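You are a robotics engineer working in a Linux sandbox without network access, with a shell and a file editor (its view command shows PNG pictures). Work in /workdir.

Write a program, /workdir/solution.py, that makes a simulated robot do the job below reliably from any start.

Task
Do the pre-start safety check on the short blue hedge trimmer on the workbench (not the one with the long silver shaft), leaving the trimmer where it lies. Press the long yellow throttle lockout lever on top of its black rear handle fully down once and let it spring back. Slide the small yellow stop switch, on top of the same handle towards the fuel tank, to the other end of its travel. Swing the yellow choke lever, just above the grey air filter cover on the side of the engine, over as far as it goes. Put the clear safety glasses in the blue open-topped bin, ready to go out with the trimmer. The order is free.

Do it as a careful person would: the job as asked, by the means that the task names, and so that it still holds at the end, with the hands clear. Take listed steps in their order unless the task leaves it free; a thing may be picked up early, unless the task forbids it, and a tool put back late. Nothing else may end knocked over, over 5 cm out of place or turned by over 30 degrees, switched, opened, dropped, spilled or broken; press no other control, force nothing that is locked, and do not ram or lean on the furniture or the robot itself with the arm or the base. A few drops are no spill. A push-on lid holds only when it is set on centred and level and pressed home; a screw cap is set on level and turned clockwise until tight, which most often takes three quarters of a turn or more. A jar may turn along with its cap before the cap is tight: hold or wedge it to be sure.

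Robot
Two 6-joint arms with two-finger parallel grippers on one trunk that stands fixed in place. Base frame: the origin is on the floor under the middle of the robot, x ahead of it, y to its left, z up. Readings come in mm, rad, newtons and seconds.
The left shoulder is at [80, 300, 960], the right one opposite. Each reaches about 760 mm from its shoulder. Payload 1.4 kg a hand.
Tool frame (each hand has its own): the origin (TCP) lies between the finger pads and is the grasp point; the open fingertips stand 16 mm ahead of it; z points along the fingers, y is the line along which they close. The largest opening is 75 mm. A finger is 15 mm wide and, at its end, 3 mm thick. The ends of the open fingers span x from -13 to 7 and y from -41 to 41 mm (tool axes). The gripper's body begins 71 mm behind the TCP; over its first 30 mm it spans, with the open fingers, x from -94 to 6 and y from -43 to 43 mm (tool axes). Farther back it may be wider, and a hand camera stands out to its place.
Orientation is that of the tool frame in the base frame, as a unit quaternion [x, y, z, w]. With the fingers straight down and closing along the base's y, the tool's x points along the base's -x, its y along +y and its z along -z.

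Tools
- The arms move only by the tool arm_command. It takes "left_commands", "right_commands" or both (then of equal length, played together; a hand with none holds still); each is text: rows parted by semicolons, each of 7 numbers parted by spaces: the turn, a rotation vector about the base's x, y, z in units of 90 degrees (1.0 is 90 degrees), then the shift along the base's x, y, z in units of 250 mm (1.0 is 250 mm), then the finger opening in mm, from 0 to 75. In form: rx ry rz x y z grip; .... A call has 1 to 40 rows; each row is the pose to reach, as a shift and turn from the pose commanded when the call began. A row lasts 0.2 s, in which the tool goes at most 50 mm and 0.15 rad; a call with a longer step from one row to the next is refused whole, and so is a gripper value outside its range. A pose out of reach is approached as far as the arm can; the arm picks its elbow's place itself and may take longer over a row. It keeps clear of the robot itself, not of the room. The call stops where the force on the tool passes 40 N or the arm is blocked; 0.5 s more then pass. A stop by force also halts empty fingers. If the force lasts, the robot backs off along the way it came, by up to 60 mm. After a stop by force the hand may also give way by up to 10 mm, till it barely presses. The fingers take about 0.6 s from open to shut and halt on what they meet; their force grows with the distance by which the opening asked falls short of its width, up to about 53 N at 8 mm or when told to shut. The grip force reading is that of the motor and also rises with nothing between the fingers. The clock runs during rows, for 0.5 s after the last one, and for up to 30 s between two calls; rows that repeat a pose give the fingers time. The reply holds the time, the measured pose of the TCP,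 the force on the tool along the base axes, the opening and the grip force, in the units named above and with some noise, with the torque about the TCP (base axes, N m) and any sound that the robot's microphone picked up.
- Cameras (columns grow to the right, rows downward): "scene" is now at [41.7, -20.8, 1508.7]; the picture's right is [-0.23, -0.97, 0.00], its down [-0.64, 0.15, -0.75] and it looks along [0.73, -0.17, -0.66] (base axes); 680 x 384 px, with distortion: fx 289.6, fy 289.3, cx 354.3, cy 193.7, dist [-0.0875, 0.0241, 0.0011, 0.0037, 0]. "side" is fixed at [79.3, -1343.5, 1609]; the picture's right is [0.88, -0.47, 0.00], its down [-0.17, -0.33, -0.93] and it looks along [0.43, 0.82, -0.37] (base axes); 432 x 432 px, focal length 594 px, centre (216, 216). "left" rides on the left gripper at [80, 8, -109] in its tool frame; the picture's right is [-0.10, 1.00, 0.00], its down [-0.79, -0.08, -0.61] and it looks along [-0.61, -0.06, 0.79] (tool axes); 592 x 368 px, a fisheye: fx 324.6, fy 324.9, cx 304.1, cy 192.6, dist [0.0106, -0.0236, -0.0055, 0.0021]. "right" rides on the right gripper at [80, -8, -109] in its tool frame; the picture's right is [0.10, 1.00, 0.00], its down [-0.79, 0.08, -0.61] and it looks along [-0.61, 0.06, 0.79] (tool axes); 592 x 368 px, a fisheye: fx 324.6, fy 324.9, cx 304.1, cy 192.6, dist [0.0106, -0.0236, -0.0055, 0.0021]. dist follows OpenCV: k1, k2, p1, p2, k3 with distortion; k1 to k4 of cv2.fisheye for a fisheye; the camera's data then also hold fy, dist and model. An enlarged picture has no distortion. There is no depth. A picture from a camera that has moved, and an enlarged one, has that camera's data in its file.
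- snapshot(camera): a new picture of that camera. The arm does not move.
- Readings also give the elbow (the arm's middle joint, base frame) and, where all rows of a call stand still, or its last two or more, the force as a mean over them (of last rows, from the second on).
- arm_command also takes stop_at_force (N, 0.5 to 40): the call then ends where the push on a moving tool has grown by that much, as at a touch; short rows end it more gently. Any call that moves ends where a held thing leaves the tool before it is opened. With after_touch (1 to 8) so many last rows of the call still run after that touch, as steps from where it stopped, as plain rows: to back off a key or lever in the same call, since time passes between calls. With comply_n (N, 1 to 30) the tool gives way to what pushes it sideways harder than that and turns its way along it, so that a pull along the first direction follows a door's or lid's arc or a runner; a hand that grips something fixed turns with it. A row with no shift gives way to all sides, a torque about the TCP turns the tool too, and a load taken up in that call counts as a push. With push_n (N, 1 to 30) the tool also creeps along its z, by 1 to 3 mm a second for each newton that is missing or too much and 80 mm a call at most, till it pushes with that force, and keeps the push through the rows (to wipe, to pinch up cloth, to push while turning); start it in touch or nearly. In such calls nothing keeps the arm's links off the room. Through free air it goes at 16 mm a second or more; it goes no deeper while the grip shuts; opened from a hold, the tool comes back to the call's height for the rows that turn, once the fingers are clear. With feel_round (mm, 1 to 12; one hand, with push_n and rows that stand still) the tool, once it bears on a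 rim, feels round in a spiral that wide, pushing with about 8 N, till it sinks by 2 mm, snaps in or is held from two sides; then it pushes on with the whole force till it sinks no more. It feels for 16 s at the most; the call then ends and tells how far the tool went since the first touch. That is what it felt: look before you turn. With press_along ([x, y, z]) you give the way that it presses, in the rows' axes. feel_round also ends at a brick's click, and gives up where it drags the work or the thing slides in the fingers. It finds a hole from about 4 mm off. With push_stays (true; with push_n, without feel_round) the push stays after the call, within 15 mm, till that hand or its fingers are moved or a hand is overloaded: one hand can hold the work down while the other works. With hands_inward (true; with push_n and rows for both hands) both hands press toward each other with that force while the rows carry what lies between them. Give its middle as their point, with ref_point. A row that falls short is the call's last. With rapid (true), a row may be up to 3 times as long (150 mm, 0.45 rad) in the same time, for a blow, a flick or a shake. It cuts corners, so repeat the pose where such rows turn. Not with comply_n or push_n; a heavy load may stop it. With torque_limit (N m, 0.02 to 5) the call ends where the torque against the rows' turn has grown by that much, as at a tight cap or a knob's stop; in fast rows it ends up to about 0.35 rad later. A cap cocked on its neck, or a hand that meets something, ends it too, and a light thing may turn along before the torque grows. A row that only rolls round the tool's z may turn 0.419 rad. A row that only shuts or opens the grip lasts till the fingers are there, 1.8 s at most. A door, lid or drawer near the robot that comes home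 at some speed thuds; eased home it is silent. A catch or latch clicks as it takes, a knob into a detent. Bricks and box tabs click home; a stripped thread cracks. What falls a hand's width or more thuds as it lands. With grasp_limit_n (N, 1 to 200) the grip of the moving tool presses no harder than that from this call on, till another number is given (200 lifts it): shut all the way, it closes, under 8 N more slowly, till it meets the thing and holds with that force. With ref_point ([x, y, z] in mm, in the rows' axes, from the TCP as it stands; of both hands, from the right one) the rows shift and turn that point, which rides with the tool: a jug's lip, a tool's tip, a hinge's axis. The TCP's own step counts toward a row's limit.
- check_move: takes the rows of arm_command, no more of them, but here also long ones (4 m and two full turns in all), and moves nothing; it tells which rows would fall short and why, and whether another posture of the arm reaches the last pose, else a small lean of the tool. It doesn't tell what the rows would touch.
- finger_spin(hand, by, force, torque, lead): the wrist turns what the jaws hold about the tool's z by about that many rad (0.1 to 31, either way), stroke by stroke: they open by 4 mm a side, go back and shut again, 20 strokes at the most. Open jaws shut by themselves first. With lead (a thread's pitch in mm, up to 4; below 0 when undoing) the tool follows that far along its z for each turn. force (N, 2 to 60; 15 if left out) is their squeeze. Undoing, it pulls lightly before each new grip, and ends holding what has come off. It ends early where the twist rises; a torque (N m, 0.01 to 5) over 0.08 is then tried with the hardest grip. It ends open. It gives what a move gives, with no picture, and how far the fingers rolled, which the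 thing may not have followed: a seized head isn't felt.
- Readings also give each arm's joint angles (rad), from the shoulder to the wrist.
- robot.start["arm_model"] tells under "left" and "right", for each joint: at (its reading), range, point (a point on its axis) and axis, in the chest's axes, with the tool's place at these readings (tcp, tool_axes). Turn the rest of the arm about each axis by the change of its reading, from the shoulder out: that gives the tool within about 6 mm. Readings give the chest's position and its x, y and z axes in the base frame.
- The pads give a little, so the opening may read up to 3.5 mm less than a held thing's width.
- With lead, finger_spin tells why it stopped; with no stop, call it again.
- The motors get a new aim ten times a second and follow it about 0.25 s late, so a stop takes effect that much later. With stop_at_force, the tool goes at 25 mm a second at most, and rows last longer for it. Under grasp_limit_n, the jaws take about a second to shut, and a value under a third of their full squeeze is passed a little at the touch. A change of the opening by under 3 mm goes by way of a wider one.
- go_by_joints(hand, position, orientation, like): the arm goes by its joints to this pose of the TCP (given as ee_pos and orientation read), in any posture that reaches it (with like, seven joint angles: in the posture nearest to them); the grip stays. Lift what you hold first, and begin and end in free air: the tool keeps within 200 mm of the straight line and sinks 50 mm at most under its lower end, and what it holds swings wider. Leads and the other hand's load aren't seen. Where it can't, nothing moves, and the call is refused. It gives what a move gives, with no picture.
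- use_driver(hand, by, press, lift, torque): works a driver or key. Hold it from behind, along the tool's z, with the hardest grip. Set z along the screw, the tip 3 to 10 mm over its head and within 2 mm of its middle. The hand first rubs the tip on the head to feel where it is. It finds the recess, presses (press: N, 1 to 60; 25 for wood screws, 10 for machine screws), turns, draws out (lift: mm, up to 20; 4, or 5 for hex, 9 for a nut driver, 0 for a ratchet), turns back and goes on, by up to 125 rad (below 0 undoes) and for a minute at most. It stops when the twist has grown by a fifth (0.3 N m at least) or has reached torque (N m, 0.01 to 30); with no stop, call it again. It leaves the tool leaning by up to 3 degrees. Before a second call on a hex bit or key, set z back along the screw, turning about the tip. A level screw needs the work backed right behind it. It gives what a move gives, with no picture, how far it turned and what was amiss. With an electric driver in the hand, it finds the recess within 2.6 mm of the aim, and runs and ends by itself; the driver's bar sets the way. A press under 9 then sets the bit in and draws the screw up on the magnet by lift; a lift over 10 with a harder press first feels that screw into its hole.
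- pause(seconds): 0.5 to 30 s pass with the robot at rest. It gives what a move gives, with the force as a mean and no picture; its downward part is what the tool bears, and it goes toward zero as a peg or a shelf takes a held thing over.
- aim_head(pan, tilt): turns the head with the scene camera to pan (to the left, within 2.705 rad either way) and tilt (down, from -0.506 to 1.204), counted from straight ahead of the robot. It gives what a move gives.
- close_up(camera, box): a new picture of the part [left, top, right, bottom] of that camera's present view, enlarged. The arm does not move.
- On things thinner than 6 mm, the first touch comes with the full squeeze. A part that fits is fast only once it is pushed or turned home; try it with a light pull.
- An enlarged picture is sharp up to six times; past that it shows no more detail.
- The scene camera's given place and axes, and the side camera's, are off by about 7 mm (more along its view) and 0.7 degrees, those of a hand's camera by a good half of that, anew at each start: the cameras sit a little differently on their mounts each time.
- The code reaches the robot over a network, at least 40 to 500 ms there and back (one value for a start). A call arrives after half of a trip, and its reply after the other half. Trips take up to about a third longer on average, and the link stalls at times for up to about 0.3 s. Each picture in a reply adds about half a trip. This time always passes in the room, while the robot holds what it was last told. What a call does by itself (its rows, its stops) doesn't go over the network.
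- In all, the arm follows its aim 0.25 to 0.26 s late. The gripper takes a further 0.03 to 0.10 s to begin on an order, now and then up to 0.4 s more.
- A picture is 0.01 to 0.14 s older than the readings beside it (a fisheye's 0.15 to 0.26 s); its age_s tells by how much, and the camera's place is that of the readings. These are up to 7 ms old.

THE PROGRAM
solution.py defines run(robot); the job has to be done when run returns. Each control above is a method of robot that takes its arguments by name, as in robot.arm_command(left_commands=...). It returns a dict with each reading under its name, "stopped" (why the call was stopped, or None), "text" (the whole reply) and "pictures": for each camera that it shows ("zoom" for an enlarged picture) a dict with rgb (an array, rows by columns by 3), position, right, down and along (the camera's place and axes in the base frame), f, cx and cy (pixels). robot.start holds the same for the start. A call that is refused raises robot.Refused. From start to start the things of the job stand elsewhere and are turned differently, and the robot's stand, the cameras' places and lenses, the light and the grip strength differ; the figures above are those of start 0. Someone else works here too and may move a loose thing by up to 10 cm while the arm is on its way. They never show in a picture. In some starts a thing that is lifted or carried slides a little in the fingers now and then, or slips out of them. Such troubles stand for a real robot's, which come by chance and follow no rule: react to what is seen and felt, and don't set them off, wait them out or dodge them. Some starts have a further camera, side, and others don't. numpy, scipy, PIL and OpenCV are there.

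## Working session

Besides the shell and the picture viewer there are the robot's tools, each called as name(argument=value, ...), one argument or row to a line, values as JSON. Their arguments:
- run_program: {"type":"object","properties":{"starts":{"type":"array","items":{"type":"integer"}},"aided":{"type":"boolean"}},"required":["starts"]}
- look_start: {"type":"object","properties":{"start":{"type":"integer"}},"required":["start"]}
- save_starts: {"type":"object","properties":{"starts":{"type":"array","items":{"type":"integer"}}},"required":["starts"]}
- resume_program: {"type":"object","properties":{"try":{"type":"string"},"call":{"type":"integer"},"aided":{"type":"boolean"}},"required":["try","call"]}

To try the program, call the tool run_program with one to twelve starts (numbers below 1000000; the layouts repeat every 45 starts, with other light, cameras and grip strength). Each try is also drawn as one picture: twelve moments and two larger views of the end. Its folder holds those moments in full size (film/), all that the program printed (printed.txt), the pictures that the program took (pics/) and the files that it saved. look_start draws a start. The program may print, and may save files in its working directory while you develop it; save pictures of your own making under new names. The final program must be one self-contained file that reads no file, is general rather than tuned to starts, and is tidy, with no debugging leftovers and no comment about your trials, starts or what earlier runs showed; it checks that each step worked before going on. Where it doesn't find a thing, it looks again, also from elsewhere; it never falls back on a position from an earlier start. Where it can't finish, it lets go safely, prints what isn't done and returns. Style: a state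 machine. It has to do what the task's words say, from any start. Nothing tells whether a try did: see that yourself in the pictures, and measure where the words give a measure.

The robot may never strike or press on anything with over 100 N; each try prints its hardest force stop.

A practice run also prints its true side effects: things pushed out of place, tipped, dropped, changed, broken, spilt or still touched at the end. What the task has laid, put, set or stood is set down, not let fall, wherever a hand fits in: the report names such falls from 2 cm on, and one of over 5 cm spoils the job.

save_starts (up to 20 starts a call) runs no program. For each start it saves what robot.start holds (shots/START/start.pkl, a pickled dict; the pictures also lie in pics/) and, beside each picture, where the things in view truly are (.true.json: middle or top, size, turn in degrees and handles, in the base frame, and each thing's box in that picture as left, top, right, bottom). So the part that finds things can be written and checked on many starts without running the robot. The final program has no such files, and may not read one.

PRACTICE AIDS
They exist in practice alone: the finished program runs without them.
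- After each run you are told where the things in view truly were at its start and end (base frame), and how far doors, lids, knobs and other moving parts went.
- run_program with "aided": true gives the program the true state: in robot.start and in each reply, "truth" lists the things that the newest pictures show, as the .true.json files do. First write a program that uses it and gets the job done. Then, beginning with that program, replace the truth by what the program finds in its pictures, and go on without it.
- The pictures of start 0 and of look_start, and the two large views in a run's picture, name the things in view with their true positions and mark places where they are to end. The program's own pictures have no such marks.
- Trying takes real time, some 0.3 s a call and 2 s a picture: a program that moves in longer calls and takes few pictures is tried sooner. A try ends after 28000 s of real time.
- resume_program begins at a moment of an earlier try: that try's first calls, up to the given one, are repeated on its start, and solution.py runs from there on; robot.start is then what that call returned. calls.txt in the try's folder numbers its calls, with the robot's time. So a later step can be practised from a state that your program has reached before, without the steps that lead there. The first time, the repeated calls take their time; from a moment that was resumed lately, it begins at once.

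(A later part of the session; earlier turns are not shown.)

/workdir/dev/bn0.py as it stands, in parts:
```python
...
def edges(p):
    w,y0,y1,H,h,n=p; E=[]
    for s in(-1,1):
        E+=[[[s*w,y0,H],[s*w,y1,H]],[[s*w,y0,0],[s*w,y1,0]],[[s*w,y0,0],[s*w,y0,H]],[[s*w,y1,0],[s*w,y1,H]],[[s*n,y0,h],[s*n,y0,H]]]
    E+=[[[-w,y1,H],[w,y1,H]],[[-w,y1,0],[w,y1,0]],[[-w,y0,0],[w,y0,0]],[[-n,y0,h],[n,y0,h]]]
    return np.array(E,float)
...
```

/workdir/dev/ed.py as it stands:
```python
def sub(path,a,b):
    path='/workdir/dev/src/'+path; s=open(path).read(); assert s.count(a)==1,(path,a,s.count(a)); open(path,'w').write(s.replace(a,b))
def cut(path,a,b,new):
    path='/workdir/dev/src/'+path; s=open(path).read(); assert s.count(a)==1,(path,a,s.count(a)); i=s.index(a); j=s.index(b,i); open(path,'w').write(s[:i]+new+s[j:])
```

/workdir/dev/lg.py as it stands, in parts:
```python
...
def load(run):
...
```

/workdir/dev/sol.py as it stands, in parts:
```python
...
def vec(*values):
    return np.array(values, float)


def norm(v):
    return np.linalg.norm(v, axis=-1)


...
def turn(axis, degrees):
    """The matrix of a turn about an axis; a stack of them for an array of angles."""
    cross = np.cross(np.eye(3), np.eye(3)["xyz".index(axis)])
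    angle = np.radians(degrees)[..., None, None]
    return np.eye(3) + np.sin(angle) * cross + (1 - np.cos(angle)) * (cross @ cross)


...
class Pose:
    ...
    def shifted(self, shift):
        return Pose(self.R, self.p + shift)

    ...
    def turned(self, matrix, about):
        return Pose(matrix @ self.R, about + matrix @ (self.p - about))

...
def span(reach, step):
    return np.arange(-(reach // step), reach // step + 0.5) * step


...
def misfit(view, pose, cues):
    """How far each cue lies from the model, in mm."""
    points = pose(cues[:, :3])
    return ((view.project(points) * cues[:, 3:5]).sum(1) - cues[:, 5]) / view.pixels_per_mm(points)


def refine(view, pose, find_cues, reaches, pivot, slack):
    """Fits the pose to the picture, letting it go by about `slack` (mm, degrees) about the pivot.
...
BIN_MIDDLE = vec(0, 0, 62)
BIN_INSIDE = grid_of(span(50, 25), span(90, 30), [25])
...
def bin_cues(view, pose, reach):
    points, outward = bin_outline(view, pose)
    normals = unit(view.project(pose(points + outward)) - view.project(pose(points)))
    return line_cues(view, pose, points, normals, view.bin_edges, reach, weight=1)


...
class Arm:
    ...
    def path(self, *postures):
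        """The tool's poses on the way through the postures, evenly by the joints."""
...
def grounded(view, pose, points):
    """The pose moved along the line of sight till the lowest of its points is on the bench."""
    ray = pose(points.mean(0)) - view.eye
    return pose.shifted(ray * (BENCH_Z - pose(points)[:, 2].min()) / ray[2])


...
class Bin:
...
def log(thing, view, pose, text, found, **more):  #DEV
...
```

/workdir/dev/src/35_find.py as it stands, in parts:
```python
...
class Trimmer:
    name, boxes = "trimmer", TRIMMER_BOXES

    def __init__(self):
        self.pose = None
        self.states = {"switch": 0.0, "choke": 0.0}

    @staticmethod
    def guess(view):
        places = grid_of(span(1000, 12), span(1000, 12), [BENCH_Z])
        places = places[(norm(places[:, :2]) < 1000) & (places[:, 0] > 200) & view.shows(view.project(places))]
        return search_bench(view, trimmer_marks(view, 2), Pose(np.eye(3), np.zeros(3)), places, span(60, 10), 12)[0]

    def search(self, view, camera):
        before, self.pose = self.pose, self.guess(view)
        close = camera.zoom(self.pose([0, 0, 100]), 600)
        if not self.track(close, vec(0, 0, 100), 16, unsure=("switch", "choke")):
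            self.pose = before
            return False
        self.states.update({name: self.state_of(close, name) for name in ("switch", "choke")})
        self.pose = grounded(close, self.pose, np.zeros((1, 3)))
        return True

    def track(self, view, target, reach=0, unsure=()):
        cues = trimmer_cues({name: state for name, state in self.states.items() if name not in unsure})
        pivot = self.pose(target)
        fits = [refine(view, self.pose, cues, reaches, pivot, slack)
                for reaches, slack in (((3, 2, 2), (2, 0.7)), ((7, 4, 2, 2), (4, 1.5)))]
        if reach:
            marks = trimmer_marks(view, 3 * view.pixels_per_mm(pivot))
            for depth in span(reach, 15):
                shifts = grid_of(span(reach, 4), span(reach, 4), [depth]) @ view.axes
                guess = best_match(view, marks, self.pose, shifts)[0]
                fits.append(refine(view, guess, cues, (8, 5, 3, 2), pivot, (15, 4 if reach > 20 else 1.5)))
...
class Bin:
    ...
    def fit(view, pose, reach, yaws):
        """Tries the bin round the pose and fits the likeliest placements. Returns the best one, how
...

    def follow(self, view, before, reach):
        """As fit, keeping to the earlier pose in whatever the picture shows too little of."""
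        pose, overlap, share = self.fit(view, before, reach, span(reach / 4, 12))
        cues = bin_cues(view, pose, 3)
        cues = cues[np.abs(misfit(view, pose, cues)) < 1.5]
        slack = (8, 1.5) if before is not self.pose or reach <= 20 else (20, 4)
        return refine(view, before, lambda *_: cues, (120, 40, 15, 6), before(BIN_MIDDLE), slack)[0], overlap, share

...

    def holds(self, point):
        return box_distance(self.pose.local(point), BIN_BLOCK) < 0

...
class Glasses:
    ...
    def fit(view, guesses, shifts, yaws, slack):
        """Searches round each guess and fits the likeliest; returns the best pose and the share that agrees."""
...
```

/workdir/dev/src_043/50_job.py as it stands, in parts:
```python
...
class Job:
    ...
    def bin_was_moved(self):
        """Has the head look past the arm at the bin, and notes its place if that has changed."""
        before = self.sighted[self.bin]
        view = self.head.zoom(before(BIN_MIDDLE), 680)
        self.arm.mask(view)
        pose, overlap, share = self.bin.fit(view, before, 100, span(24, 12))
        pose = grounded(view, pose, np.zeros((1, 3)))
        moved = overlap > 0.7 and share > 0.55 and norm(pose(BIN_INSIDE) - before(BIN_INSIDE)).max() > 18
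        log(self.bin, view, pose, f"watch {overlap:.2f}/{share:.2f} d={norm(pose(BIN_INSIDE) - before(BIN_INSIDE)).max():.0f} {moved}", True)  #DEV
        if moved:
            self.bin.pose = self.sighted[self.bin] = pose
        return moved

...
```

```bash
cd /workdir/dev; cat src/30_arm.py src/38_plan.py
```

```text
# ---------------------------------------------------------------- arms
#
# A posture is six joint angles in degrees: swing, shoulder, elbow, wrist pitch, wrist yaw, roll.

LIMITS = vec([-145, 145], [-60, 115], [22, 172], [-85, 85], [-85, 85], [-115, 115])
SHOULDER, UPPER_ARM, FOREARM, WRIST_LINK = vec(20, 0, 0), vec(0, 0, 264), vec(-60, 0, 245), vec(0, 0, 74)
WRIST = vec(-44, 0, -166.3)    # where the last two joints meet, in the tool frame
TIP = vec(6, 0, 16)            # the lower corner of the shut fingertips, in the tool frame
PAD = vec(-5, 0, -6)           # between the middles of the pads
HAND_CAMERA = vec(80, 0, -109)
PLAY = vec(0.13, 0.4, 0.32, 0.32, 0.24, 0.2)    # how far each joint trails its aim through friction
FOLDED, TUCKED, RAISED = (-17, 83, 79, 0, 0), (-38, 142, 0, 0, 0), (-17, 83, -5, 0, 0)


def at_tip(axes, tip):
    return Pose(axes, tip - axes @ TIP)


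def hand_spheres(gap):
    """The hand as spheres [x, y, z, radius] in the tool frame."""
    finger = [(13, [1], 3), (0, [3, -9], 3), (-15, [1, -12, -24], 5),
              (-35, [-4, -25, -45], 10), (-58, [-8, -35, -60, -80], 15)]
    spheres = [[x, side * (gap / 2 + half), z, half]
               for z, xs, half in finger for x in xs for side in (-1, 1)]
    spheres += [[x, y, -86, 20] for x in (-78, -44, -10) for y in (-32, 0, 32)]
    spheres += [[-44, 0, z, 36] for z in (-120, -145, -166)]
    spheres += [[80, 0, -112, 26], [45, 0, -118, 14], [15, 0, -118, 14]]
    return np.array(spheres, float)


def outside_fingers(points, gap):
    """How far points in the tool frame lie outside the wedge that two fingers and their gap make up."""
    x, y, back = points[..., 0], np.abs(points[..., 1]), TIP[2] - points[..., 2]
    edge = np.interp(back, [0, 16, 31, 51, 74], [-5, -13, -29, -55, -95])
    return np.max([-back, x - 7, (edge - x) / 1.25, y - gap / 2 - 2.5 - back / 4], 0)


def between(a, b, share):
    return Pose(rotation(rotvec_of(b.R @ a.R.T) * share) @ a.R, a.p + (b.p - a.p) * share)


def rows_needed(a, b, step, twist=0.115):
    return max(norm(b.p - a.p) / step, norm(rotvec_of(b.R @ a.R.T)) / min(twist, step / 150))


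def rows_through(start, goals, *limits):
    """Poses on the straight way through the goals, no farther apart than the limits allow."""
    poses = []
    for a, b in zip([start, *goals], goals):
        count = max(1, int(np.ceil(rows_needed(a, b, *limits))))
        poses += [between(a, b, (i + 1) / count) for i in range(count)]
    return poses


class Arm:
    """One arm with its gripper and camera; poses are given as the readings give them."""

    def __init__(self, robot, side):
        self.robot, self.side = robot, side
        outward = 1 if side == "left" else -1
        self.base = robot.start["chest position"] + vec(60, 300 * outward, 0)
        self.rests = [(70 * outward, *FOLDED), (-30 * outward, *TUCKED), (105 * outward, *FOLDED)]
        self.camera_shift = self.view = None
        self.lead = np.zeros(6)
        self.read(robot.start)
        self.grip = float(np.clip(self.gap, 0, 75))
        self.aim, self.trail = self.pose, []    # the pose as commanded, and earlier ones to go back by
        self.first_view = self.pose, View(robot.start["pictures"][side])
        mask_hand(self.first_view[1], self.pose, 20)

    def forward(self, q):
        """The tool's pose in this posture, and the places of the elbow and the two wrist joints."""
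        q = np.moveaxis(q, -1, 0)
        plane = turn("z", q[0])
        pitches = plane @ turn("y", np.cumsum(q[1:4], 0))
        links = [axes @ link for axes, link in zip(pitches, (UPPER_ARM, FOREARM, WRIST_LINK))]
        joints = self.base + plane @ SHOULDER + np.cumsum(links, 0)
        axes = pitches[-1] @ turn("x", q[4]) @ turn("z", q[5])
        return Pose(axes, joints[-1] - axes @ WRIST), joints

    def posture_at(self, pose):
        """The posture that puts the tool there, whatever the joints' limits; NaN if much too far."""
        wrist = pose(WRIST) - self.base
        back = turn("z", -bearing(wrist))
        axes = back @ pose.R
        pitch = (bearing(axes[..., ::-2, 2]) + 60) % 360 - 60
        yaw, roll = -np.degrees(np.arcsin(np.clip(axes[..., 1, 2], -1, 1))), bearing(axes[..., 1, 1::-1])
        end = apply(back, wrist) - SHOULDER - turn("y", pitch) @ WRIST_LINK
        a, b, c = norm(UPPER_ARM), norm(FOREARM), norm(end)
        cosine = (c * c - a * a - b * b) / (2 * a * b)
        bend = np.arccos(np.where(cosine < 1.1, np.clip(cosine, -1, 1), np.nan))
        shoulder = bearing(end[..., ::-2]) - np.degrees(np.arctan2(b * np.sin(bend), a + b * np.cos(bend)))
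        elbow = np.degrees(bend) - bearing(FOREARM[::-2])
        return np.stack([bearing(wrist), shoulder, elbow, pitch - shoulder - elbow, yaw, roll], -1)

    def ease(self, pose):
        """How many degrees the tightest joint has to spare there; below zero if out of reach."""
        q = self.posture_at(pose)
        return np.nan_to_num(np.minimum(q - LIMITS[:, 0], LIMITS[:, 1] - q).min(-1), nan=-90)

    def raised(self, pose, height):
        """The pose after the shoulder alone has lifted the fingertips by about `height` mm."""
        angle = np.degrees(height / norm((pose(TIP) - self.base)[..., :2]))
        return self.forward(self.posture_at(pose) - angle[..., None] * np.eye(6)[1])[0]

    def pointing_at(self, point):
        """The pose that brings the fingertips nearest to the point by the wrist alone."""
        q, wrist = self.posture_at(self.pose), np.eye(6)[3:5]
        slope = np.stack([self.forward(q + e)[0](TIP) - self.pose(TIP) for e in wrist], 1)
        return self.forward(q + np.linalg.lstsq(slope, point - self.pose(TIP), rcond=None)[0] @ wrist)[0]

    def spheres(self, pose, gap):
        """The hand and forearm as centres in the base frame and radii."""
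        hand = hand_spheres(gap)
        elbow, end, wrist = self.forward(self.posture_at(pose))[1]
        forearm = np.stack([*np.linspace(wrist, end, 3), *np.linspace(end, elbow, 6)[1:]], -2)
        return np.concatenate([pose(hand[:, :3]), forearm], -2), np.r_[hand[:, 3], np.full(8, 38)]

    def can_see(self, points):
        """Which points in the tool frame the hand's camera shows, past the nearly shut fingers."""
        pose, view = self.first_view
        return view.shows(view.project(pose(points)))

    def read(self, reply):
        own = {key[len(self.side) + 1:]: value for key, value in reply.items()
               if key.startswith(self.side + "_")}
        self.pose = Pose(Rotation.from_quat(own["orientation"]).as_matrix(), own["ee_pos"])
        self.force = np.array(own["wrist_force"], float)  #DEV
        self.gap = own["finger_gap"]

    def lead_on(self, poses):
        """The poses with each joint led a little in the way that it turns, to make up for friction."""
        aims, first, q = [], self.lead, self.posture_at(self.pose)
        for pose in poses:
            q, before = self.posture_at(pose), q
            if np.isfinite(q - before).all():
                play = PLAY + vec(0, 0.6, 0, 0, 0, 0) * max(0, np.sin(np.radians(q[1])))
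                self.lead = np.clip(self.lead + 3 * (q - before), -play, play)
                pose = self.forward(q + self.lead - first)[0]
            aims.append(pose)
        return aims

    def play(self, poses, grip=None, **options):
        """Runs the poses as rows."""
        self.grip = self.grip if grip is None else grip
        origin, poses = self.pose, rows_through(self.pose, self.lead_on(poses), 49, 0.145)
        for first in range(0, len(poses), 40):
            part = poses[first:first + 40]
            rows = [np.r_[rotvec_of(pose.R @ origin.R.T) / (np.pi / 2), (pose.p - origin.p) / 250,
                          self.grip] for pose in part]
            text = "; ".join(" ".join(f"{value:.5f}" for value in row) for row in rows)
            reply = self.robot.arm_command(**{self.side + "_commands": text}, **options)
            self.read(reply)
            self.reply = reply  #DEV
            if "out of reach" in reply["text"] or reply["stopped"]: note("  !!", reply["stopped"], [l for l in reply["text"].split("\n") if "out of reach" in l])  #DEV
            if "sound" in reply["text"].lower(): note("  ~~", [l for l in reply["text"].split("\n") if "sound" in l.lower()])  #DEV
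            if reply["stopped"]:
                self.aim = self.pose
                raise Trouble(f"the {self.side} arm was stopped: {reply['stopped']}")
            self.aim = Pose(part[-1].R @ origin.R.T @ self.aim.R, self.aim.p + part[-1].p - origin.p)
            origin = part[-1]

    def move(self, *goals, step=35, hold=0, **options):
        """Straight through the goals, at most `step` mm a row."""
        if not all(np.isfinite(goal.p).all() for goal in goals):
            raise Trouble(f"the place is out of the {self.side} arm's reach")
        self.play(rows_through(self.pose, goals + goals[-1:] * hold, step), **options)

    def set_fingers(self, grip, force=200):
        self.move(self.pose, grip=grip, hold=3, grasp_limit_n=force)

    def mark(self):
        """Notes this pose as a step on the way out of a tight place."""
        if not self.trail:
            self.aim = self.pose
        self.trail.append(self.aim)

    def steer(self, *goals, step=12):
        """As move, after a mark: any push that has built up since then is taken off on the way."""
        self.pose = self.aim
        self.move(*goals, step=step)

    def retrace(self):
        """Goes back through the noted poses."""
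        if self.trail:
            way, self.trail = self.trail[::-1], []
            self.steer(*way)

    def path(self, *postures):
        """The tool's poses on the way through the postures, evenly by the joints."""
        q = [self.posture_at(self.pose)]
        for goal in np.array(postures, float):
            coarse = self.forward(np.linspace(q[-1], goal, 9))[0]
            count = 8 * max(rows_needed(coarse[i], coarse[i + 1], 38) for i in range(8))
            q += list(np.linspace(q[-1], goal, int(np.ceil(count - 1e-3)) + 1)[1:])
        return self.forward(np.array(q[1:] or q))[0]

    def mask(self, view):
        """Marks blind what the hand and the forearm may hide in another camera's picture."""
        centres, radii = self.spheres(self.pose, self.gap)
        for pixel, size in zip(view.project(centres), (radii + 22) * view.pixels_per_mm(centres)):
            cv2.circle(view.blind, pixel.astype(int).tolist(), int(size), 1, -1)

    def look(self):
        self.view = self.view_from(self.robot.snapshot(camera=self.side), self.side)
        return self.view

    def zoom(self, point, width):
        """An enlarged part of the last view, about `width` mm wide, round the point."""
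        return self.view_from(self.robot.close_up(camera=self.side, box=self.view.box_round(point, width)), "zoom")

    def view_from(self, reply, name):
        """A picture from the hand's camera, with the part that the hand covers marked blind."""
        LAST["truth"] = reply.get("truth", [])  #DEV
        view = View(reply["pictures"][name])
        view.eye = view.eye + self.pose.R @ self.camera_shift
        mask_hand(view, self.pose, self.gap)
        return view


def mask_hand(view, tool, gap):
    finger = vec([7, 0, 16], [-5, 0, 16], [7, 3, 16], [7, 11, -15], [7, 0, -50], [7, 30, -50],
                 [-75, 0, -50], [-75, 30, -50])
    parts = [(finger + [0, gap / 2, 0]) * [1, side, 1] for side in (-1, 1)]
    parts.append(box_corners([-44, 0, -80], [50, 24 + gap / 2, 10]))
    for corners in parts:
        hull = cv2.convexHull(view.project(tool(corners)).round().astype(np.int32))
        cv2.fillConvexPoly(view.blind, hull, 1)
        cv2.polylines(view.blind, [hull], True, 1, 8)


def camera_shift(view, tool, gap):
    """How far the hand's camera sits off its given place, judged by the two open fingertips."""
    shade, rows, sides = np.log(view.rgb[..., 1] + 10), [], []
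    size = int(9 * view.pixels_per_mm(tool.p))
    for side in (-1, 1):
        underside = (vec([6, 0, 16], [6, 2, 16], [7, 10, -20], [7, 0, -20]) + [0, gap / 2, 0]) * [1, side, 1]
        corners = view.project(tool(underside))
        apex = corners[:2].mean(0)
        pattern = np.full((2 * size + 1, 2 * size + 1), 255, np.uint8)
        cv2.fillConvexPoly(pattern, (16 * (corners - apex + size)).astype(np.int32), 0, cv2.LINE_AA, 4)
        around = span(2.2 * size, 1)
        patch = cv2.getRectSubPix(shade, (len(around), len(around)), apex.tolist())
        scores = cv2.matchTemplate(patch, pattern.astype(np.float32), cv2.TM_CCOEFF_NORMED)
        peak = peak_of(scores)
        if peak is None or scores.max() < 0.6:
            return None
        ray = view.rays(apex + peak - (len(scores) - 1) / 2)[0] @ tool.R
        rows.append(np.eye(3) - np.outer(ray, ray))
        sides.append(rows[-1] @ (underside[:2].mean(0) - tool.local(view.eye)))
    return np.linalg.lstsq(np.vstack(rows), np.concatenate(sides), rcond=None)[0]


class Head:
    def __init__(self, robot):
        self.robot = robot
        self.view = View(robot.start["pictures"]["scene"])

    def face(self, point):
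        """Turns to the point and returns the whole view."""
        direction = unit(point - self.view.eye)
        self.robot.aim_head(pan=float(np.radians(bearing(direction))), tilt=min(1.2, float(np.arcsin(-direction[2]))))
        self.view = View(self.robot.snapshot(camera="scene")["pictures"]["scene"])
        return self.view

    def zoom(self, point, width):
        """An enlarged picture, about `width` mm wide, round the point."""
        if not self.view.shows(self.view.project(point), self.view.size[1] / 4):
            self.face(point)
        reply = self.robot.close_up(camera="scene", box=self.view.box_round(point, width))
        LAST["truth"] = reply.get("truth", [])  #DEV
        return View(reply["pictures"]["zoom"])


# ---------------------------------------------------------------- planning the glasses' way
#
# A "room" is a list of (pose, boxes) to keep clear of. A "load" is the glasses' pose in the tool frame.

GROUND = vec([-2000, 2000, -2000, 2000, -500, 0])
BENCH = Pose(np.eye(3), BENCH_Z * UP), GROUND
EMPTY_GAP = 1.2
STAND_OFF = 70                  # how far back the hand first looks at the glasses
LIFTS = (12, 30, 55, 90, 130)   # the heights at which the way into the bin is checked for room
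HOVERS = (195, 145, 95, 45)     # and those at which the hand stops on it to look
SLANTS = np.vstack([grid_of((0, -10, 10, -20, 20, -30, 30, -38, 38), [0]),    # how far the fingers may lean and twist
                    grid_of((0, -15, 15), (-25, 25))])                        # off the lens that they are to grip
GRIPS = {    # for each of the RESTS: where along the lens to grip, how far down the fingers, and how wide they open
    0: ((0, 16, 30, 41, 48), -6, 26), 180: ((28, 36, 44), -6, 26), 90: ((44, 50), 8, 64), -90: ((28, 36, 44), -4, 64)}


def clearance(room, centres, radii):
    gaps = [(box_distance(place.local(centres), boxes) - radii).min(-1) for place, boxes in room]
    return np.nan_to_num(np.min(gaps, 0), nan=-100)


def shortfall(value, needed, liked):
    """A cost that is mild below what is liked and steep below what is needed."""
    return 0.6 * np.maximum(liked - value, 0) + 20 * np.maximum(needed - value, 0)


@functools.cache
def grips(rest):
    """Ways to grip the glasses from above: across the upper edge of a standing lens, or by both edges of a lying one.

    Returns the hand's poses in their frame, each at all SLANTS, and their costs: the fingers should have room, and
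    should not tip the glasses far back as they shut, which would prise the temples open on the bench."""
    places, depth, gap = GRIPS[rest]
    x, flip, dip = grid_of(np.unique(np.outer(places, [-1, 1])), (0, 180), range(30, 109, 6)).T[..., None]
    brow, standing = BROW[np.abs(BROW[:, 0] - x).argmin(1), None], rest % 180 == 0
    edge = brow[..., :3] + UP * ((lens_foot(x) - brow[..., 2]) * abs(rest) / 180)[..., None]
    level = turn("z", standing * bearing(brow[..., 3:])) @ turn("x", -rest) @ turn("z", flip)
    axes = level @ turn("z", SLANTS[:, 1]) @ turn("x", SLANTS[:, 0]) @ turn("y", 90 + dip)
    hands = Pose(axes, edge + 10 * axes[:, :1, :, 2] - axes @ vec((depth - 9) / 3, 0, depth + 10))
    between = hands.local(np.vstack([BROW[:, :3], LENS_FOOT] if standing else [BROW[:, :3], LENS_FOOT, BEHIND_LENS]))
    room = np.maximum(outside_fingers(between, gap), gap / 2 - np.abs(between[..., 1])).min(-1) - 2
    if standing:
        room = np.minimum(room, outside_fingers(hands.local(BEHIND_LENS), gap).min(-1) - 3)
    tipped = -elevation((hands @ hands[:, :1].inverse()).R[..., 1]) * (rest == 0)
    return hands, 3 * shortfall(room, 3, 9) + 0.015 * norm(SLANTS) ** 2 + 0.05 * np.abs(x) + 4 * np.maximum(tipped - 20, 0)


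def held_off(hands, distance, up=UP):
    """The poses drawn back along the fingers and somewhat upwards, within the plane between them."""
    return hands.shifted(distance * apply(hands.R, unit(unit(up @ hands.R * [1, 0, 1]) - 1.5 * UP)))


def bench_edge(view, trimmer):
    """A frame on the bench's front edge, with x inwards: the innermost long line at which the light drops."""
    offset, yaw = grid_of(range(-420, -110, 4), span(20, 1)).T
    frames = Pose(turn("z", trimmer.yaw + yaw), trimmer(np.outer(offset, [1, 0, 0])))
    inner, outer = (view.project(frames(grid_of([x], range(-700, 300, 16), [0]))) for x in (6, -6))
    shade = np.log(view.rgb[..., 0] + 10)
    drop = (np.clip(sample(shade, inner) - sample(shade, outer), -0.3, 0.3) * view.shows(outer)).mean(1)
    note("edge", offset[np.flatnonzero(drop >= 0.85 * drop.max())[-1]], drop.max().round(2))  #DEV
    return frames[np.flatnonzero(drop >= 0.85 * drop.max())[-1]]


def free_spots(edge, room, glasses):
    """Other poses for the glasses on the bench, safely away from its edge and clear of the things on it."""
    inwards, along, yaw = grid_of(range(50, 230, 15), span(420, 30), range(0, 360, 15)).T
    middle, turns = glasses(GLASSES_MIDDLE) * [1, 1, 0] + BENCH_Z * UP, turn("z", yaw)
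    places = edge(np.c_[inwards, edge.local(middle)[1] + along, 0 * along])
    spots = Pose(turns @ glasses.R, places + turns @ (glasses.p - middle))
    points = spots(GLASSES[::2])
    return spots[(edge.local(points)[..., 0].min(1) > 10) & (clearance(room[1:], points, 0) > 30)]


class Transfer:
    """A plan to take the glasses to the bin, with the first of the arms.

    `grip` is the hand's pose in the glasses' frame and `release` that in the bin's frame. If no grip at their
    present place suits the bin, `stage` is the hand's pose for setting them down at a handier one; that may
    fall to either arm. Poses of the hand like those that were `tried` before are avoided."""

    def __init__(self, arms, room, glasses, bin_pose, spots, tried):
        self.arm, self.room, self.bin_pose, self.tried = arms[0], room, bin_pose, tried
        self.rng = np.random.default_rng(len(tried))
        self.rest = min(RESTS, key=lambda rest: norm(turn("x", rest)[2] - glasses.R[2]))
        self.gap, self.stage = GRIPS[self.rest][2], None
        self.starts = self.hands_in_bin()
        hands, picking = grips(self.rest)[0], np.array([self.grip_costs(arm, glasses) for arm in arms])
        mover, (cost, chosen, self.release) = 0, self.best_release(picking[0].min(1))
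        note("direct", round(min(cost, 1e4)), len(spots.p))  #DEV
        spots = spots[norm(spots.p - self.arm.base) < 640]
        if cost > 65 and len(spots.p):
            spots = spots[self.rng.permutation(len(spots.p))[:300]]
            setting = np.array([[self.grip_costs(arm, spot, 5) for spot in spots] for arm in arms])
            moving = picking.min(2)[:, None] + setting.min(3)    # by arm, spot and grip
            regripping = moving.min((0, 2))[:, None] + setting[0].min(2)
            staged, second, release = self.best_release(regripping.min(0))
            note("staged", round(min(staged, 1e4)), describe(self.arm, room, None, bin_pose, hands[second, 0], hands[second, 0].inverse(), release) if release else "")  #DEV
            if staged < cost - 5:
                cost, spot = staged, regripping[:, second].argmin()
                mover, chosen = np.unravel_index(moving[:, spot].argmin(), moving[:, spot].shape)
                self.arm, self.stage = arms[mover], spots[spot] @ hands[chosen, setting[mover, spot, chosen].argmin()]
                note("stage", self.arm.side, spots[spot](GLASSES_MIDDLE).round(), round(spots[spot].yaw), self.arm.posture_at(self.stage).round())  #DEV
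        if cost > 600:
            raise Trouble("there is no way to take the glasses to the bin")
        self.grip, self.load = hands[chosen, picking[mover, chosen].argmin()], hands[chosen, 0].inverse()
        self.release_cost = cost - picking[mover, chosen].min()
        note("plan", self.rest, round(cost), round(picking[mover, chosen].min()), describe(self.arm, room, glasses, bin_pose, self.grip, self.load, self.release or self.grip))  #DEV

    def grip_costs(self, arm, glasses, slants=None):
        """How tight it is to come to each of the grips and to lift the glasses, and how poorly they are seen."""
        hands, costs = (table[:, :slants] for table in grips(self.rest))
        costs = np.where((costs < 50) & (arm.ease(glasses @ hands) > 0), costs, np.inf)
        near = np.isfinite(costs)
        if not near.any():
            return costs
        poses = glasses @ hands[near]
        way = [held_off(poses, distance) for distance in (0, 30, STAND_OFF)] + [arm.raised(poses, h) for h in (25, 55)]
        gap = np.min([clearance(self.room, *arm.spheres(pose, self.gap)) for pose in way], 0)
        eyes, lines = way[1](HAND_CAMERA), glasses(GLASSES_LINES)
        seen = arm.can_see(way[1].local(lines))
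        for place, boxes in self.room:
            seen &= ~behind_boxes(place.local(eyes)[:, None], place.local(lines), boxes)
        costs[near] += (shortfall(gap, 5, 12) + shortfall(np.min([arm.ease(pose) for pose in way], 0), 3, 9)
                        + shortfall(arm.posture_at(poses)[:, 2], 38, 56) + shortfall(30 * seen.mean(1), 15, 27)
                        + shortfall(eyes[:, 2] - BENCH_Z, 40, 90)
                        + sum(40 * (norm(poses(HAND_CAMERA) - pose(HAND_CAMERA)) < 45) for pose in self.tried))
        return costs

    def hand_cost(self, hands):
        """How tight it is for the arm to come down to these poses in the bin; only at the end may it come close.

        The fingers should be side by side there, or the glasses would stay lying on the lower one."""
        arm, poses = self.arm, self.bin_pose @ hands
        gaps = [clearance(self.room, *arm.spheres(arm.raised(poses, h), self.gap)) for h in (0, *LIFTS)]
        return (shortfall(gaps[0], 1, 3) + shortfall(np.min(gaps[1:], 0), 8, 16) + shortfall(arm.ease(poses), 5, 8)
                + shortfall(-np.abs(elevation(poses.R[..., 1])), -24, -10))

    def load_cost(self, hands, load):
        """Rates hands at these poses in the bin: the glasses should keep clear of the walls and lie as flat as can be.
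        The more they stand on end, the longer before that pose they must touch the floor, so that they do not fall."""
        points = hands(load(GLASSES))
        low = points[..., 2].min(-1) - BIN_FLOOR
        propped = np.maximum(hands(load(GLASSES_MIDDLE))[..., 2] - GLASSES_MIDDLE[2] - BIN_FLOOR - low, 0)
        late = low + np.interp(propped, [8, 30], [-2, 12])
        fall = np.maximum(propped + np.maximum(low, 0) - 10, 0) * ramp(low, -12, 3)
        inside = (vec(70, 110) - np.abs(points[..., :2]).max(-2)).min(-1)
        return (0.6 * propped + 3 * fall + shortfall(late, -2, 0) + np.maximum(late, 0) + shortfall(inside, 5, 12)
                + 0.5 * shortfall(elevation(hands.R @ load.R @ turn("x", self.rest)[2]), 5, 40))

    def hands_in_bin(self, count=80000):
        """A random choice of the poses that the hand can take in or just over the bin, and their costs."""
        arm, bin_pose = self.arm, self.bin_pose
        axes = turn("z", bearing(bin_pose.p - arm.base) - bin_pose.yaw)
        for axis, low, high in (("y", 90, 195), ("x", -55, 55), ("z", -110, 110)):
            axes = axes @ turn(axis, self.rng.uniform(low, high, count))
        hands = at_tip(axes, self.rng.uniform([-62, -110, 12], [62, 105, 135], (count, 3)))
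        hands = hands[(arm.ease(bin_pose @ hands) > 4) & (np.abs(elevation(hands.R[..., 1])) < 26)][:9000]
        hands = hands[clearance(self.room, *arm.spheres(bin_pose @ hands, self.gap)) > 1][:2500]
        return hands, self.hand_cost(hands)

    def improved(self, hand, load, freedom=1.0):
        """Nudges the hand's pose in the bin towards the gentlest release; returns its cost and the pose."""
        for size in np.geomspace(freedom, 0.1, 12):
            noise = np.vstack([np.zeros(6), self.rng.normal(size=(120, 6)) * size])
            tries = at_tip(Rotation.from_rotvec(0.15 * noise[:, :3]).as_matrix() @ hand.R, hand(TIP) + 12 * noise[:, 3:])
            lifted = [self.arm.raised(self.bin_pose @ tries, height)(load(GLASSES)) for height in LIFTS]
            walls = np.min([clearance([(self.bin_pose, BIN_WALLS)], points, 2) for points in lifted], 0)
            costs = self.hand_cost(tries) + self.load_cost(tries, load) + shortfall(walls, 4, 14)
            hand = tries[costs.argmin()]
        return costs.min(), hand

    def best_release(self, grip_costs):
        """Chooses a grip together with a release; returns their cost, the grip's number and the release."""
        (hands, tightness), loads = self.starts, grips(self.rest)[0][:, 0].inverse()
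        rough = {grip: tightness + self.load_cost(hands, loads[grip]) for grip in np.flatnonzero(grip_costs < 200)}
        plans = [(np.inf, 0, None)]
        for grip in sorted(rough, key=lambda grip: grip_costs[grip] + rough[grip].min())[:10] if len(tightness) else ():
            cost, release = self.improved(hands[rough[grip].argmin()], loads[grip])
            plans.append((grip_costs[grip] + cost, grip, release))
        return min(plans, key=lambda plan: plan[0])

    def adapt(self, room, bin_pose, freedom):
        """Adapts the release to where the bin has been seen and to how the glasses sit in the fingers."""
        self.room, self.bin_pose = room, bin_pose
        cost, self.release = self.improved(self.release, self.load, freedom)
        note("replan", round(cost), describe(self.arm, room, None, bin_pose, self.load.inverse(), self.load, self.release))  #DEV
        if cost > 500:
            raise Trouble("the glasses cannot be set down gently in the bin")

    def renew(self, room, bin_pose):
        """Finds a release for the present grip after the bin has been moved."""
        self.room, self.bin_pose = room, bin_pose
        hands, tightness = self.hands_in_bin()
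        starts = [self.release, *hands[np.argsort(tightness + self.load_cost(hands, self.load))[:3]]]
        cost, self.release = min((self.improved(hand, self.load) for hand in starts), key=lambda plan: plan[0])
        note("renew", round(cost), round(self.release_cost), describe(self.arm, room, None, bin_pose, self.load.inverse(), self.load, self.release))  #DEV
        if cost > max(self.release_cost + 15, 45):
            raise Trouble("the grip does not suit the bin at its new place")

    def over_bin(self, height):
        return self.arm.raised(self.bin_pose @ self.release, height)
```

```bash
cd /workdir/dev; cat be.py; echo ------; cat be2.py; echo ------; cat be3.py; echo -----; cat xg.py; cat nt.sh sm.py lh.py; ls /workdir; ls /workdir/runs 2>/dev/null | tail -20
```

```text
from lg import *
import glob,os,re
# error of the glasses' middle in the bin's frame: estimate minus truth, at each hand fit of the bin while laden
def tp(t): return Pose(turn('z',t['yaw']),[*t['centre'][:2],920.])
for d in sorted(sum([glob.glob(f'/workdir/runs/{r}_*') for r in sys.argv[1:]],[])):
    run=os.path.basename(d)
    try: L=load(run)
    except Exception as e: continue
    out=[]; G=None
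    for i,e in enumerate(L):
        if not e.get('tool') or not e.get('truth'): continue
        tool=e['tool'] if isinstance(e['tool'],Pose) else Pose(*e['tool']); P=e['pose'] if isinstance(e['pose'],Pose) else Pose(*e['pose'])
        if e['name']=='glasses' and e['gap']<14 and e['found']: G=tool.inverse()@P
        if e['name']=='bin' and e['gap']<14 and G is not None:
            T={t['name']:t for t in e['truth']}
            if 'safety glasses' not in T or 'parts bin' not in T: continue
            B=tp(T['parts bin']); true=B.local(np.array(T['safety glasses']['centre'],float)); g=(tool@G)(vec(0,5.5,21))
            pr=e['prior'] if isinstance(e['prior'],Pose) else Pose(*e['prior'])
            rad=turn('z',B.yaw-bearing(B.p-vec(60,-300,0)))
            f=lambda X:' '.join(f'{v:.0f}' for v in rad@(X.local(g)-true))
            out.append(f"L{i} z{true[2]:.0f} ({f(pr)})"+(f">({f(P)})" if e['found'] else ''))
    if out: print(run[:3]+run[9:],f'{norm((B.p-vec(60,-300,0))[:2]):.0f}',' '.join(out))
------
from lg import *
import glob,os,re
def tp(t): return Pose(turn('z',t['yaw']),[*t['centre'][:2],920.])
def anch(view,before,pose,last,slack):
    cues=bin_cues(view,pose,3); cues=cues[np.abs(misfit(view,pose,cues))<1.5]
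    return refine(view,before,lambda *_:cues,(40,15,last),before(BIN_MIDDLE),slack)[0]
V=[(4,(8,1.5)),(8,(8,1.5)),(12,(8,1.5)),(8,(6,2.5))]
E=[];W=[]
for d in sorted(sum([glob.glob(f'/workdir/runs/{r}_*') for r in sys.argv[1:]],[])):
    run=os.path.basename(d)
    try: L=load(run)
    except Exception as e: continue
    G=None; seen=None
    for i,e in enumerate(L):
        if e['name']=='bin' and not e['v'].fisheye and not e.get('reach'):
            if seen is not None and G is not None and i and L[i-1]['name']!='trimmer':
                f=lambda P:norm(grounded(e['v'],P,np.zeros((1,3)))(BIN_INSIDE)-seen(BIN_INSIDE)).max()
                W.append([f(e['P'])]+[f(anch(e['v'],seen,e['P'],*v)) for v in V])
                if max(W[-1])>12: print('watch',run,i,np.round(W[-1]))
            elif e['found']: seen=grounded(e['v'],e['P'],np.zeros((1,3))); G=None
        if not e.get('tool'): continue
        tool=e['T']; P=e['P']
        if e['name']=='glasses' and e['gap']<14 and e['found']: G=tool.inverse()@P
        if e['name']=='bin' and e['gap']<14 and G is not None and e['found'] and e['reach']<=20:
            pr=Pose(*e['prior']); g=(tool@G)(vec(0,5.5,21)); X=[pr,P]+[anch(e['v'],pr,P,*v) for v in V]
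            T={t['name']:t for t in e['truth'] or []}
            if 'safety glasses' not in T or 'parts bin' not in T:
                j=[norm(x.local(g)-pr.local(g)) for x in X[1:]]
                if max(j)>15: print('jump',run,i,np.round(j))
                continue
            B=tp(T['parts bin']); true=B.local(np.array(T['safety glasses']['centre'],float))
            E.append([norm(x.local(g)-true) for x in X])
E=np.array(E); print(len(E),'rms',np.sqrt((E**2).mean(0)).round(1),'max',E.max(0).round(),'p90',np.percentile(E,90,axis=0).round(1)); W=np.array(W); print(len(W),np.percentile(W,[50,90,99],axis=0).round(1))
------
from lg import *
import glob,os
rng=np.random.default_rng(0); B=Bin(); R=[];H=[]
for d in sorted(glob.glob('/workdir/runs/042_*'))[:8]+sorted(glob.glob('/workdir/runs/043_start24[89]')):
    L=load(os.path.basename(d)); seen=None; G=False;n=0
    for i,e in enumerate(L):
        if e['name']=='glasses' and e['T'] and e['gap']<14: G=True
        if e['name']!='bin': continue
        def off(P,dist): a=rng.uniform(0,360); return P.turned(turn('z',rng.uniform(-1,1)*dist/4),P.p).shifted(turn('z',a)@vec(dist,0,0))
        if not e['v'].fisheye:
            if not G or seen is None: seen=grounded(e['v'],e['P'],np.zeros((1,3)))
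            elif n<2:
                n+=1
                for dist in (30,90):
                    b=off(seen,dist); P,o,s=B.follow(e['v'],b,100); P=grounded(e['v'],P,np.zeros((1,3)))
                    R.append((dist,round(norm(P(BIN_INSIDE)-b(BIN_INSIDE)).max()),round(norm(P(BIN_INSIDE)-seen(BIN_INSIDE)).max()),bool(o>0.7 and s>0.55)))
        elif e['reach']>20 and e['found']:
            o=[]
            for dist in (0,90):
                b=off(Pose(*e['prior']),dist); B.pose=b; P=B.follow(e['v'],b,110)[0]; B.pose=None; P2=B.follow(e['v'],b,110)[0]
                o+=[round(norm(X(BIN_INSIDE)-e['P'](BIN_INSIDE)).max()) for X in (P,P2)]
            H.append(tuple(o))
print(R); print(H)
-----
Job.TASKS = {"glasses": "glasses"}
_init = Job.__init__
def __init__(self, robot):
    _init(self, robot); self.tries.update(lever=9, switch=9, choke=9); self.done["lever"] = True
Job.__init__ = __init__
#!/bin/bash
for d in /workdir/runs/$1; do echo "== $d"; sed '/TASK lever/q' $d/notes.txt | grep -v 'travel\|switch\|choke\| t [0-9]\|^ L[0-9]* b .*\] [-0-9]*$\|  load\|^shift\| rest \| up \[' | sed 's/ q=None//; s/\.0\([],]\)/\1/g; s/, (\[[5-8].*$//; s/ gap=[0-9]*//; s/  */ /g; s/^replan \([0-9]*\).*fall=\([-0-9]*\).*/re \1 f\2/; s/ fwd=[-0-9]*//; s/, / /g' | cut -c1-150 | head -${2:-60} | tr '\n' '|'; echo; done
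import sys,glob,re
for d in sorted(glob.glob(f'/workdir/runs/{sys.argv[1]}_*')):
    try: N=open(d+'/notes.txt').read().split('\n')
    except: print(d,'no notes'); continue
    print('==',d.split('/')[-1],open(d+'/calls.txt').read().split('\n')[-2][:14])
    out=[]
    for l in N:
        l=re.sub(r'\s+',' ',l).strip().replace('. ',' ').replace('.]',']').replace('.0,',',').replace('.0]',']')
        if l.startswith('plan'): out.append(re.sub(r' q=\[[^]]*\]','',l[l.index('x='):]))
        elif re.match(r'TROUBLE|~~|!!|pale',l) or 'LOST' in l: out.append(l[:90])
        elif l.startswith('TASK') and not l.endswith(' 1'): out.append(l)
        elif l.startswith('gap'): out.append(' '.join(l.split()[:2]))
        elif re.match(r'(switch|choke) \d',l): out.append(l[0]+l.split()[1])
        elif re.match(r'(switch|choke|lever) [lr]',l): out.append(l[0].upper()+l.split()[1][0]+l.split()[2])
    print(' | '.join(out))
from lg import *
ims=[]; cache={}
for a in sys.argv[1:]:
    run,i=a.split(':'); run=run.replace('_','_start'); L=cache.setdefault(run,None) or load(run); cache[run]=L
    for i in i.split(','):
        im=picture(L[int(i)]); im=cv2.resize(im,(494,307),interpolation=cv2.INTER_AREA); cv2.putText(im,run[9:]+':'+i,(5,20),0,.6,(255,255,0),2); ims.append(im)
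sheet(ims,3)
__pycache__
dev
pics
runs
shots
solution.py
start0
042_start244
042_start245
043_start246
043_start247
043_start248
043_start249
043_start250
043_start251
043_start252
043_start253
043_start256
043_start261
043_start263
043_start265
044_start256
045_start256
046_start256
047_start227
047_start241
047_start251
```

```bash
cd /workdir/dev; cat ed.py lg.py; python3 - <<'E'
from ed import *
cut('35_find.py','    def follow(self, view, before, reach):','    def holds(self, point):','''    @staticmethod
    def steadied(view, pose, before):
        """A fit to a few edges can drift: the pose nearest to the earlier one that matches the same edges."""
        cues = bin_cues(view, pose, 3)
        cues = cues[np.abs(misfit(view, pose, cues)) < 1.5]
        near, agreeing = refine(view, before, lambda *_: cues, (40, 15, 6), before(BIN_MIDDLE), (8, 1.5))
        return near if len(agreeing) > 0.8 * len(cues) else pose

    def track(self, view, reach):
        pose, overlap, share = self.fit(view, self.pose, reach, span(reach / 4, 12))
        if reach <= 20:
            pose = self.steadied(view, pose, self.pose)
        found = overlap > 0.7 and share > (0.6 if reach > 20 else 0.45)
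        log(self, view, pose, f"{overlap:.2f}/{share:.2f}", found, reach=reach)  #DEV
        if found:
            self.pose = pose
        return found

''')
E
sed -n 100,135p src/35_find.py
```

```text
def sub(path,a,b):
    path='/workdir/dev/src/'+path; s=open(path).read(); assert s.count(a)==1,(path,a,s.count(a)); open(path,'w').write(s.replace(a,b))
def cut(path,a,b,new):
    path='/workdir/dev/src/'+path; s=open(path).read(); assert s.count(a)==1,(path,a,s.count(a)); i=s.index(a); j=s.index(b,i); open(path,'w').write(s[:i]+new+s[j:])
from ov import *
import pickle,sys
def load(run):
    L=[]
    import glob
    for path in sorted(glob.glob(f'/workdir/runs/{run}/log*.pkl')):
      with open(path,'rb') as f:
        while True:
            try: L.append(pickle.load(f))
            except EOFError: break
    if isinstance(L[0],list): L=L[0]
    for d in L:
        v=View.__new__(View); v.__dict__.update(d['view']); v.rgb,v.blind=[cv2.imdecode(a,-1) if a.ndim==1 else a for a in (v.rgb,v.blind)]; v.rgb=v.rgb.astype(np.float32); d['v']=v; d['P']=Pose(*d['pose']); d['T']=d['tool'] and Pose(*d['tool'])
        d['tr']={t['name'].replace('short hedge trimmer ',''):t for t in d.get('truth') or [] if isinstance(t,dict)}
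    return L
def picture(d,k=1,P=None):
    v=d['v']; P=P or d['P']; n=d.get('name','trimmer')
    if n=='trimmer': im=draw(v,P,None,d['states'],k=k)
    elif n=='bin': im=draw(v,P,bin_cues(v,P,4),k=k,extra=[(P(bin_outline(v,P)[0]),(255,0,0))])
    else: im=draw(v,P,k=k,extra=[(P(f[0]),(255,0,0)) for f in glasses_features(v,P)])
    b=cv2.resize(v.blind,None,fx=k,fy=k); im[cv2.morphologyEx(b,cv2.MORPH_GRADIENT,np.ones((2,2)))>0]=(0,255,255)
    return im[::-1,::-1].copy() if v.fisheye else im
if __name__=='__main__':
    L=load(sys.argv[1]); ims=[]
    for i in map(int,sys.argv[2:]):
        im=picture(L[i]); cv2.putText(im,str(i),(5,20),0,.7,(255,255,0),2); ims.append(im)
    sheet(ims,3)
                log(self, close, pose, f"{overlap:.2f}/{share:.2f}", overlap > 0.7 and share > 0.55)  #DEV
                if overlap > 0.7 and share > 0.55:
                    self.pose = grounded(close, pose, np.zeros((1, 3)))
                    return True
        return False

    @staticmethod
    def steadied(view, pose, before):
        """A fit to a few edges can drift: the pose nearest to the earlier one that matches the same edges."""
        cues = bin_cues(view, pose, 3)
        cues = cues[np.abs(misfit(view, pose, cues)) < 1.5]
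        near, agreeing = refine(view, before, lambda *_: cues, (40, 15, 6), before(BIN_MIDDLE), (8, 1.5))
        return near if len(agreeing) > 0.8 * len(cues) else pose

    def track(self, view, reach):
        pose, overlap, share = self.fit(view, self.pose, reach, span(reach / 4, 12))
        if reach <= 20:
            pose = self.steadied(view, pose, self.pose)
        found = overlap > 0.7 and share > (0.6 if reach > 20 else 0.45)
        log(self, view, pose, f"{overlap:.2f}/{share:.2f}", found, reach=reach)  #DEV
        if found:
            self.pose = pose
        return found

    def holds(self, point):
        return box_distance(self.pose.local(point), BIN_BLOCK) < 0

    def floor_seen(self, eye):
        """How much of the space just over the floor can be seen from there."""
        return 1 - behind_boxes(self.pose.local(eye), BIN_INSIDE, BIN_WALLS).mean()

    def shows_glasses(self, view):
        """Whether thin white lines show against the blue of the floor."""
        pixels, scale = grid_of(*map(np.arange, view.size)), view.pixels_per_mm(self.pose.p)
        eye, rays = self.pose.local(view.eye), view.rays(pixels) @ self.pose.R
        ends = eye + rays * (eye[2] - 30) / np.maximum(-rays[:, 2:], 1e-3)
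```

```bash
cd /workdir/dev; python3 - <<'E'
from ed import *
sub('50_job.py','''        pose = grounded(view, pose, np.zeros((1, 3)))
        moved = overlap > 0.7 and share > 0.55 and norm(pose(BIN_INSIDE) - before(BIN_INSIDE)).max() > 18''','''        pose = grounded(view, self.bin.steadied(view, pose, before), np.zeros((1, 3)))
        moved = overlap > 0.7 and share > 0.55 and norm(pose(BIN_INSIDE) - before(BIN_INSIDE)).max() > 18''')
E
./build.sh
cat > be3.py <<'E'
from lg import *
import glob,os
rng=np.random.default_rng(0); B=Bin(); R=[];W=[]
for d in sorted(glob.glob('/workdir/runs/04[123]_*')):
    L=load(os.path.basename(d)); seen=None; G=False;n=0
    for i,e in enumerate(L):
        if e['name']=='glasses' and e['T'] and e['gap']<14: G=True
        if e['name']=='trimmer': G=False
        if e['name']!='bin': continue
        def off(P,dist): a=rng.uniform(0,360); return P.turned(turn('z',rng.uniform(-1,1)*dist/4),P.p).shifted(turn('z',a)@vec(dist,0,0))
        if not e['v'].fisheye:
            if not G or seen is None: seen=grounded(e['v'],e['P'],np.zeros((1,3)))
            else:
                n+=1
                for dist in (0,30,90) if n==2 else (0,):
                    b=off(seen,dist); P0,o,s=B.fit(e['v'],b,100,span(24,12)); P=grounded(e['v'],B.steadied(e['v'],P0,b),np.zeros((1,3))); P0=grounded(e['v'],P0,np.zeros((1,3)))
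                    r=(dist,round(norm(P(BIN_INSIDE)-b(BIN_INSIDE)).max()),round(norm(P(BIN_INSIDE)-seen(BIN_INSIDE)).max()),round(norm(P0(BIN_INSIDE)-seen(BIN_INSIDE)).max()),int(o>0.7 and s>0.55))
                    if dist: R.append(r)
                    elif max(r[2:4])>12: print(d[-12:],i,r)
print(sorted(R))
E
time python3 be3.py
```

```text
043_start248 19 (0, 15, 15, 17, 1)
043_start248 22 (0, 15, 15, 17, 1)
043_start248 24 (0, 15, 15, 16, 1)
043_start248 26 (0, 15, 15, 16, 1)
043_start249 21 (0, 26, 26, 26, 0)
043_start249 24 (0, 26, 26, 26, 1)
043_start249 28 (0, 25, 25, 25, 1)
043_start249 31 (0, 25, 25, 25, 1)
043_start249 33 (0, 26, 26, 26, 1)
043_start249 35 (0, 26, 26, 26, 0)
043_start261 37 (0, 9, 9, 22, 1)
043_start261 41 (0, 8, 8, 25, 1)
043_start261 47 (0, 10, 10, 15, 1)
043_start261 49 (0, 87, 87, 87, 1)
[(30, 24, 23, 16, 1), (30, 26, 18, 4, 1), (30, 28, 4, 4, 1), (30, 30, 4, 4, 0), (30, 31, 4, 5, 1), (30, 32, 2, 5, 1), (30, 32, 9, 8, 1), (30, 32, 9, 9, 1), (30, 32, 10, 9, 1), (30, 33, 3, 2, 1), (30, 34, 1, 1, 1), (30, 34, 1, 2, 1), (30, 34, 5, 5, 1), (30, 35, 2, 1, 1), (30, 35, 4, 3, 1), (30, 36, 1, 1, 1), (30, 36, 6, 6, 1), (30, 37, 2, 2, 1), (30, 37, 3, 3, 1), (30, 37, 6, 6, 1), (30, 37, 9, 4, 1), (30, 38, 2, 4, 1), (30, 38, 2, 4, 1), (30, 38, 7, 7, 1), (30, 38, 13, 17, 1), (30, 39, 0, 1, 1), (30, 39, 4, 2, 1), (30, 40, 2, 2, 1), (30, 41, 7, 7, 1), (30, 41, 8, 8, 1), (30, 46, 5, 5, 1), (30, 50, 27, 27, 1), (90, 89, 8, 8, 1), (90, 93, 3, 3, 1), (90, 94, 2, 2, 1), (90, 95, 7, 7, 1), (90, 96, 26, 26, 1), (90, 97, 4, 4, 1), (90, 98, 1, 1, 1), (90, 98, 2, 2, 1), (90, 98, 4, 4, 1), (90, 99, 9, 9, 1), (90, 100, 4, 4, 0), (90, 100, 9, 9, 1), (90, 101, 5, 5, 1), (90, 103, 11, 11, 1), (90, 104, 2, 2, 1), (90, 105, 4, 4, 1), (90, 108, 6, 6, 1), (90, 109, 5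, 5, 1), (90, 114, 2, 2, 1), (90, 114, 4, 4, 1), (90, 115, 5, 5, 1), (90, 116, 4, 4, 1), (90, 117, 3, 3, 1), (90, 117, 6, 6, 1), (90, 118, 5, 5, 1), (90, 119, 4, 4, 1), (90, 120, 17, 17, 1), (90, 123, 1, 1, 1), (90, 123, 5, 5, 1), (90, 123, 9, 9, 1), (90, 124, 1, 1, 1), (90, 125, 2, 2, 1)]
real	3m5.999s
user	3m0.387s
sys	0m2.423s
```

```bash
cd /workdir/dev; cat pl1.py; cat vp.py | head -40; cat lay.py | head -30
```

```text
from pl0 import tr,Rb,tp,time,sys
from sol import *
import os
rest=int(os.environ.get('REST',0))
for a in sys.argv[1:] or map(str,range(45)):
    s,*g=map(int,a.split(','))
    t0=time.time(); T=tr.truth(s); r=Rb(); r.start=tr.start(s); o,R,yaw=tr.frame(T); P=Pose(R,o); G=tp(T['safety glasses']); B=tp(T['parts bin'])
    if g: G=Pose(turn('z',g[2]),[*g[:2],920])
    G=resting(rest,G.p).turned(G.R,G.p); arms=[Arm(r,'right'),Arm(r,'left')]; room=[BENCH,(P,TRIMMER_BOXES),(B,BIN_BOXES)]
    print(a,end=' ')
    try: Transfer(arms,room,G,B,free_spots(bench_edge(View(r.start['pictures']['scene']),P),room,G),[])
    except Trouble as e: print(e)
    if sys.argv[1:]: print(round(time.time()-t0,1))
from pl0 import tr,Rb,tp,time
from sol import *
for s in range(45):
    T=tr.truth(s); r=Rb(); r.start=tr.start(s); o,R,yaw=tr.frame(T); j=Job(r); j.trimmer.pose=Pose(R,o); j.bin.pose=tp(T['parts bin']); j.arm=arm=j.arm_near(j.bin)
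    t0=time.time(); poses=j.viewpoints(j.bin.pose(BIN_MIDDLE), range(30, 90, 8), (260, 320, 400), span(45, 15), span(90, 45))
    b=max(poses,key=lambda p:j.bin.floor_seen(p(HAND_CAMERA)))
    print(s,len(poses.p),round(j.bin.floor_seen(b(HAND_CAMERA)),2),arm.posture_at(b).round().astype(int),end=' | ' if s%2==0 else '\n')
arm.play=lambda p,g:None; t0=time.time(); j.travel(arm,arm.posture_at(b)); print(time.time()-t0)
from pl0 import *
for s in range(45):
    T=tr.truth(s); o,R,yaw=tr.frame(T); P=Pose(R,o); G=tp(T['safety glasses']); B=tp(T['parts bin']); st=tr.start(s)
    g=P.inverse()@G; b=P.inverse()@B; base=vec(60,-300,0)
    print(s,'T',o[:2].round(),round(yaw),'| G',G.p[:2].round(),round(G.yaw),'r',round(norm((G.p-base)[:2])),'rel',round(G.yaw-bearing(G.p-base)),'| B',B.p[:2].round(),round(B.yaw),'r',round(norm((B.p-base)[:2])),'rel',round(B.yaw-bearing(B.p-base)),'| inT',g.p[:2].round(),b.p[:2].round(), 'side' in st['pictures'])
```

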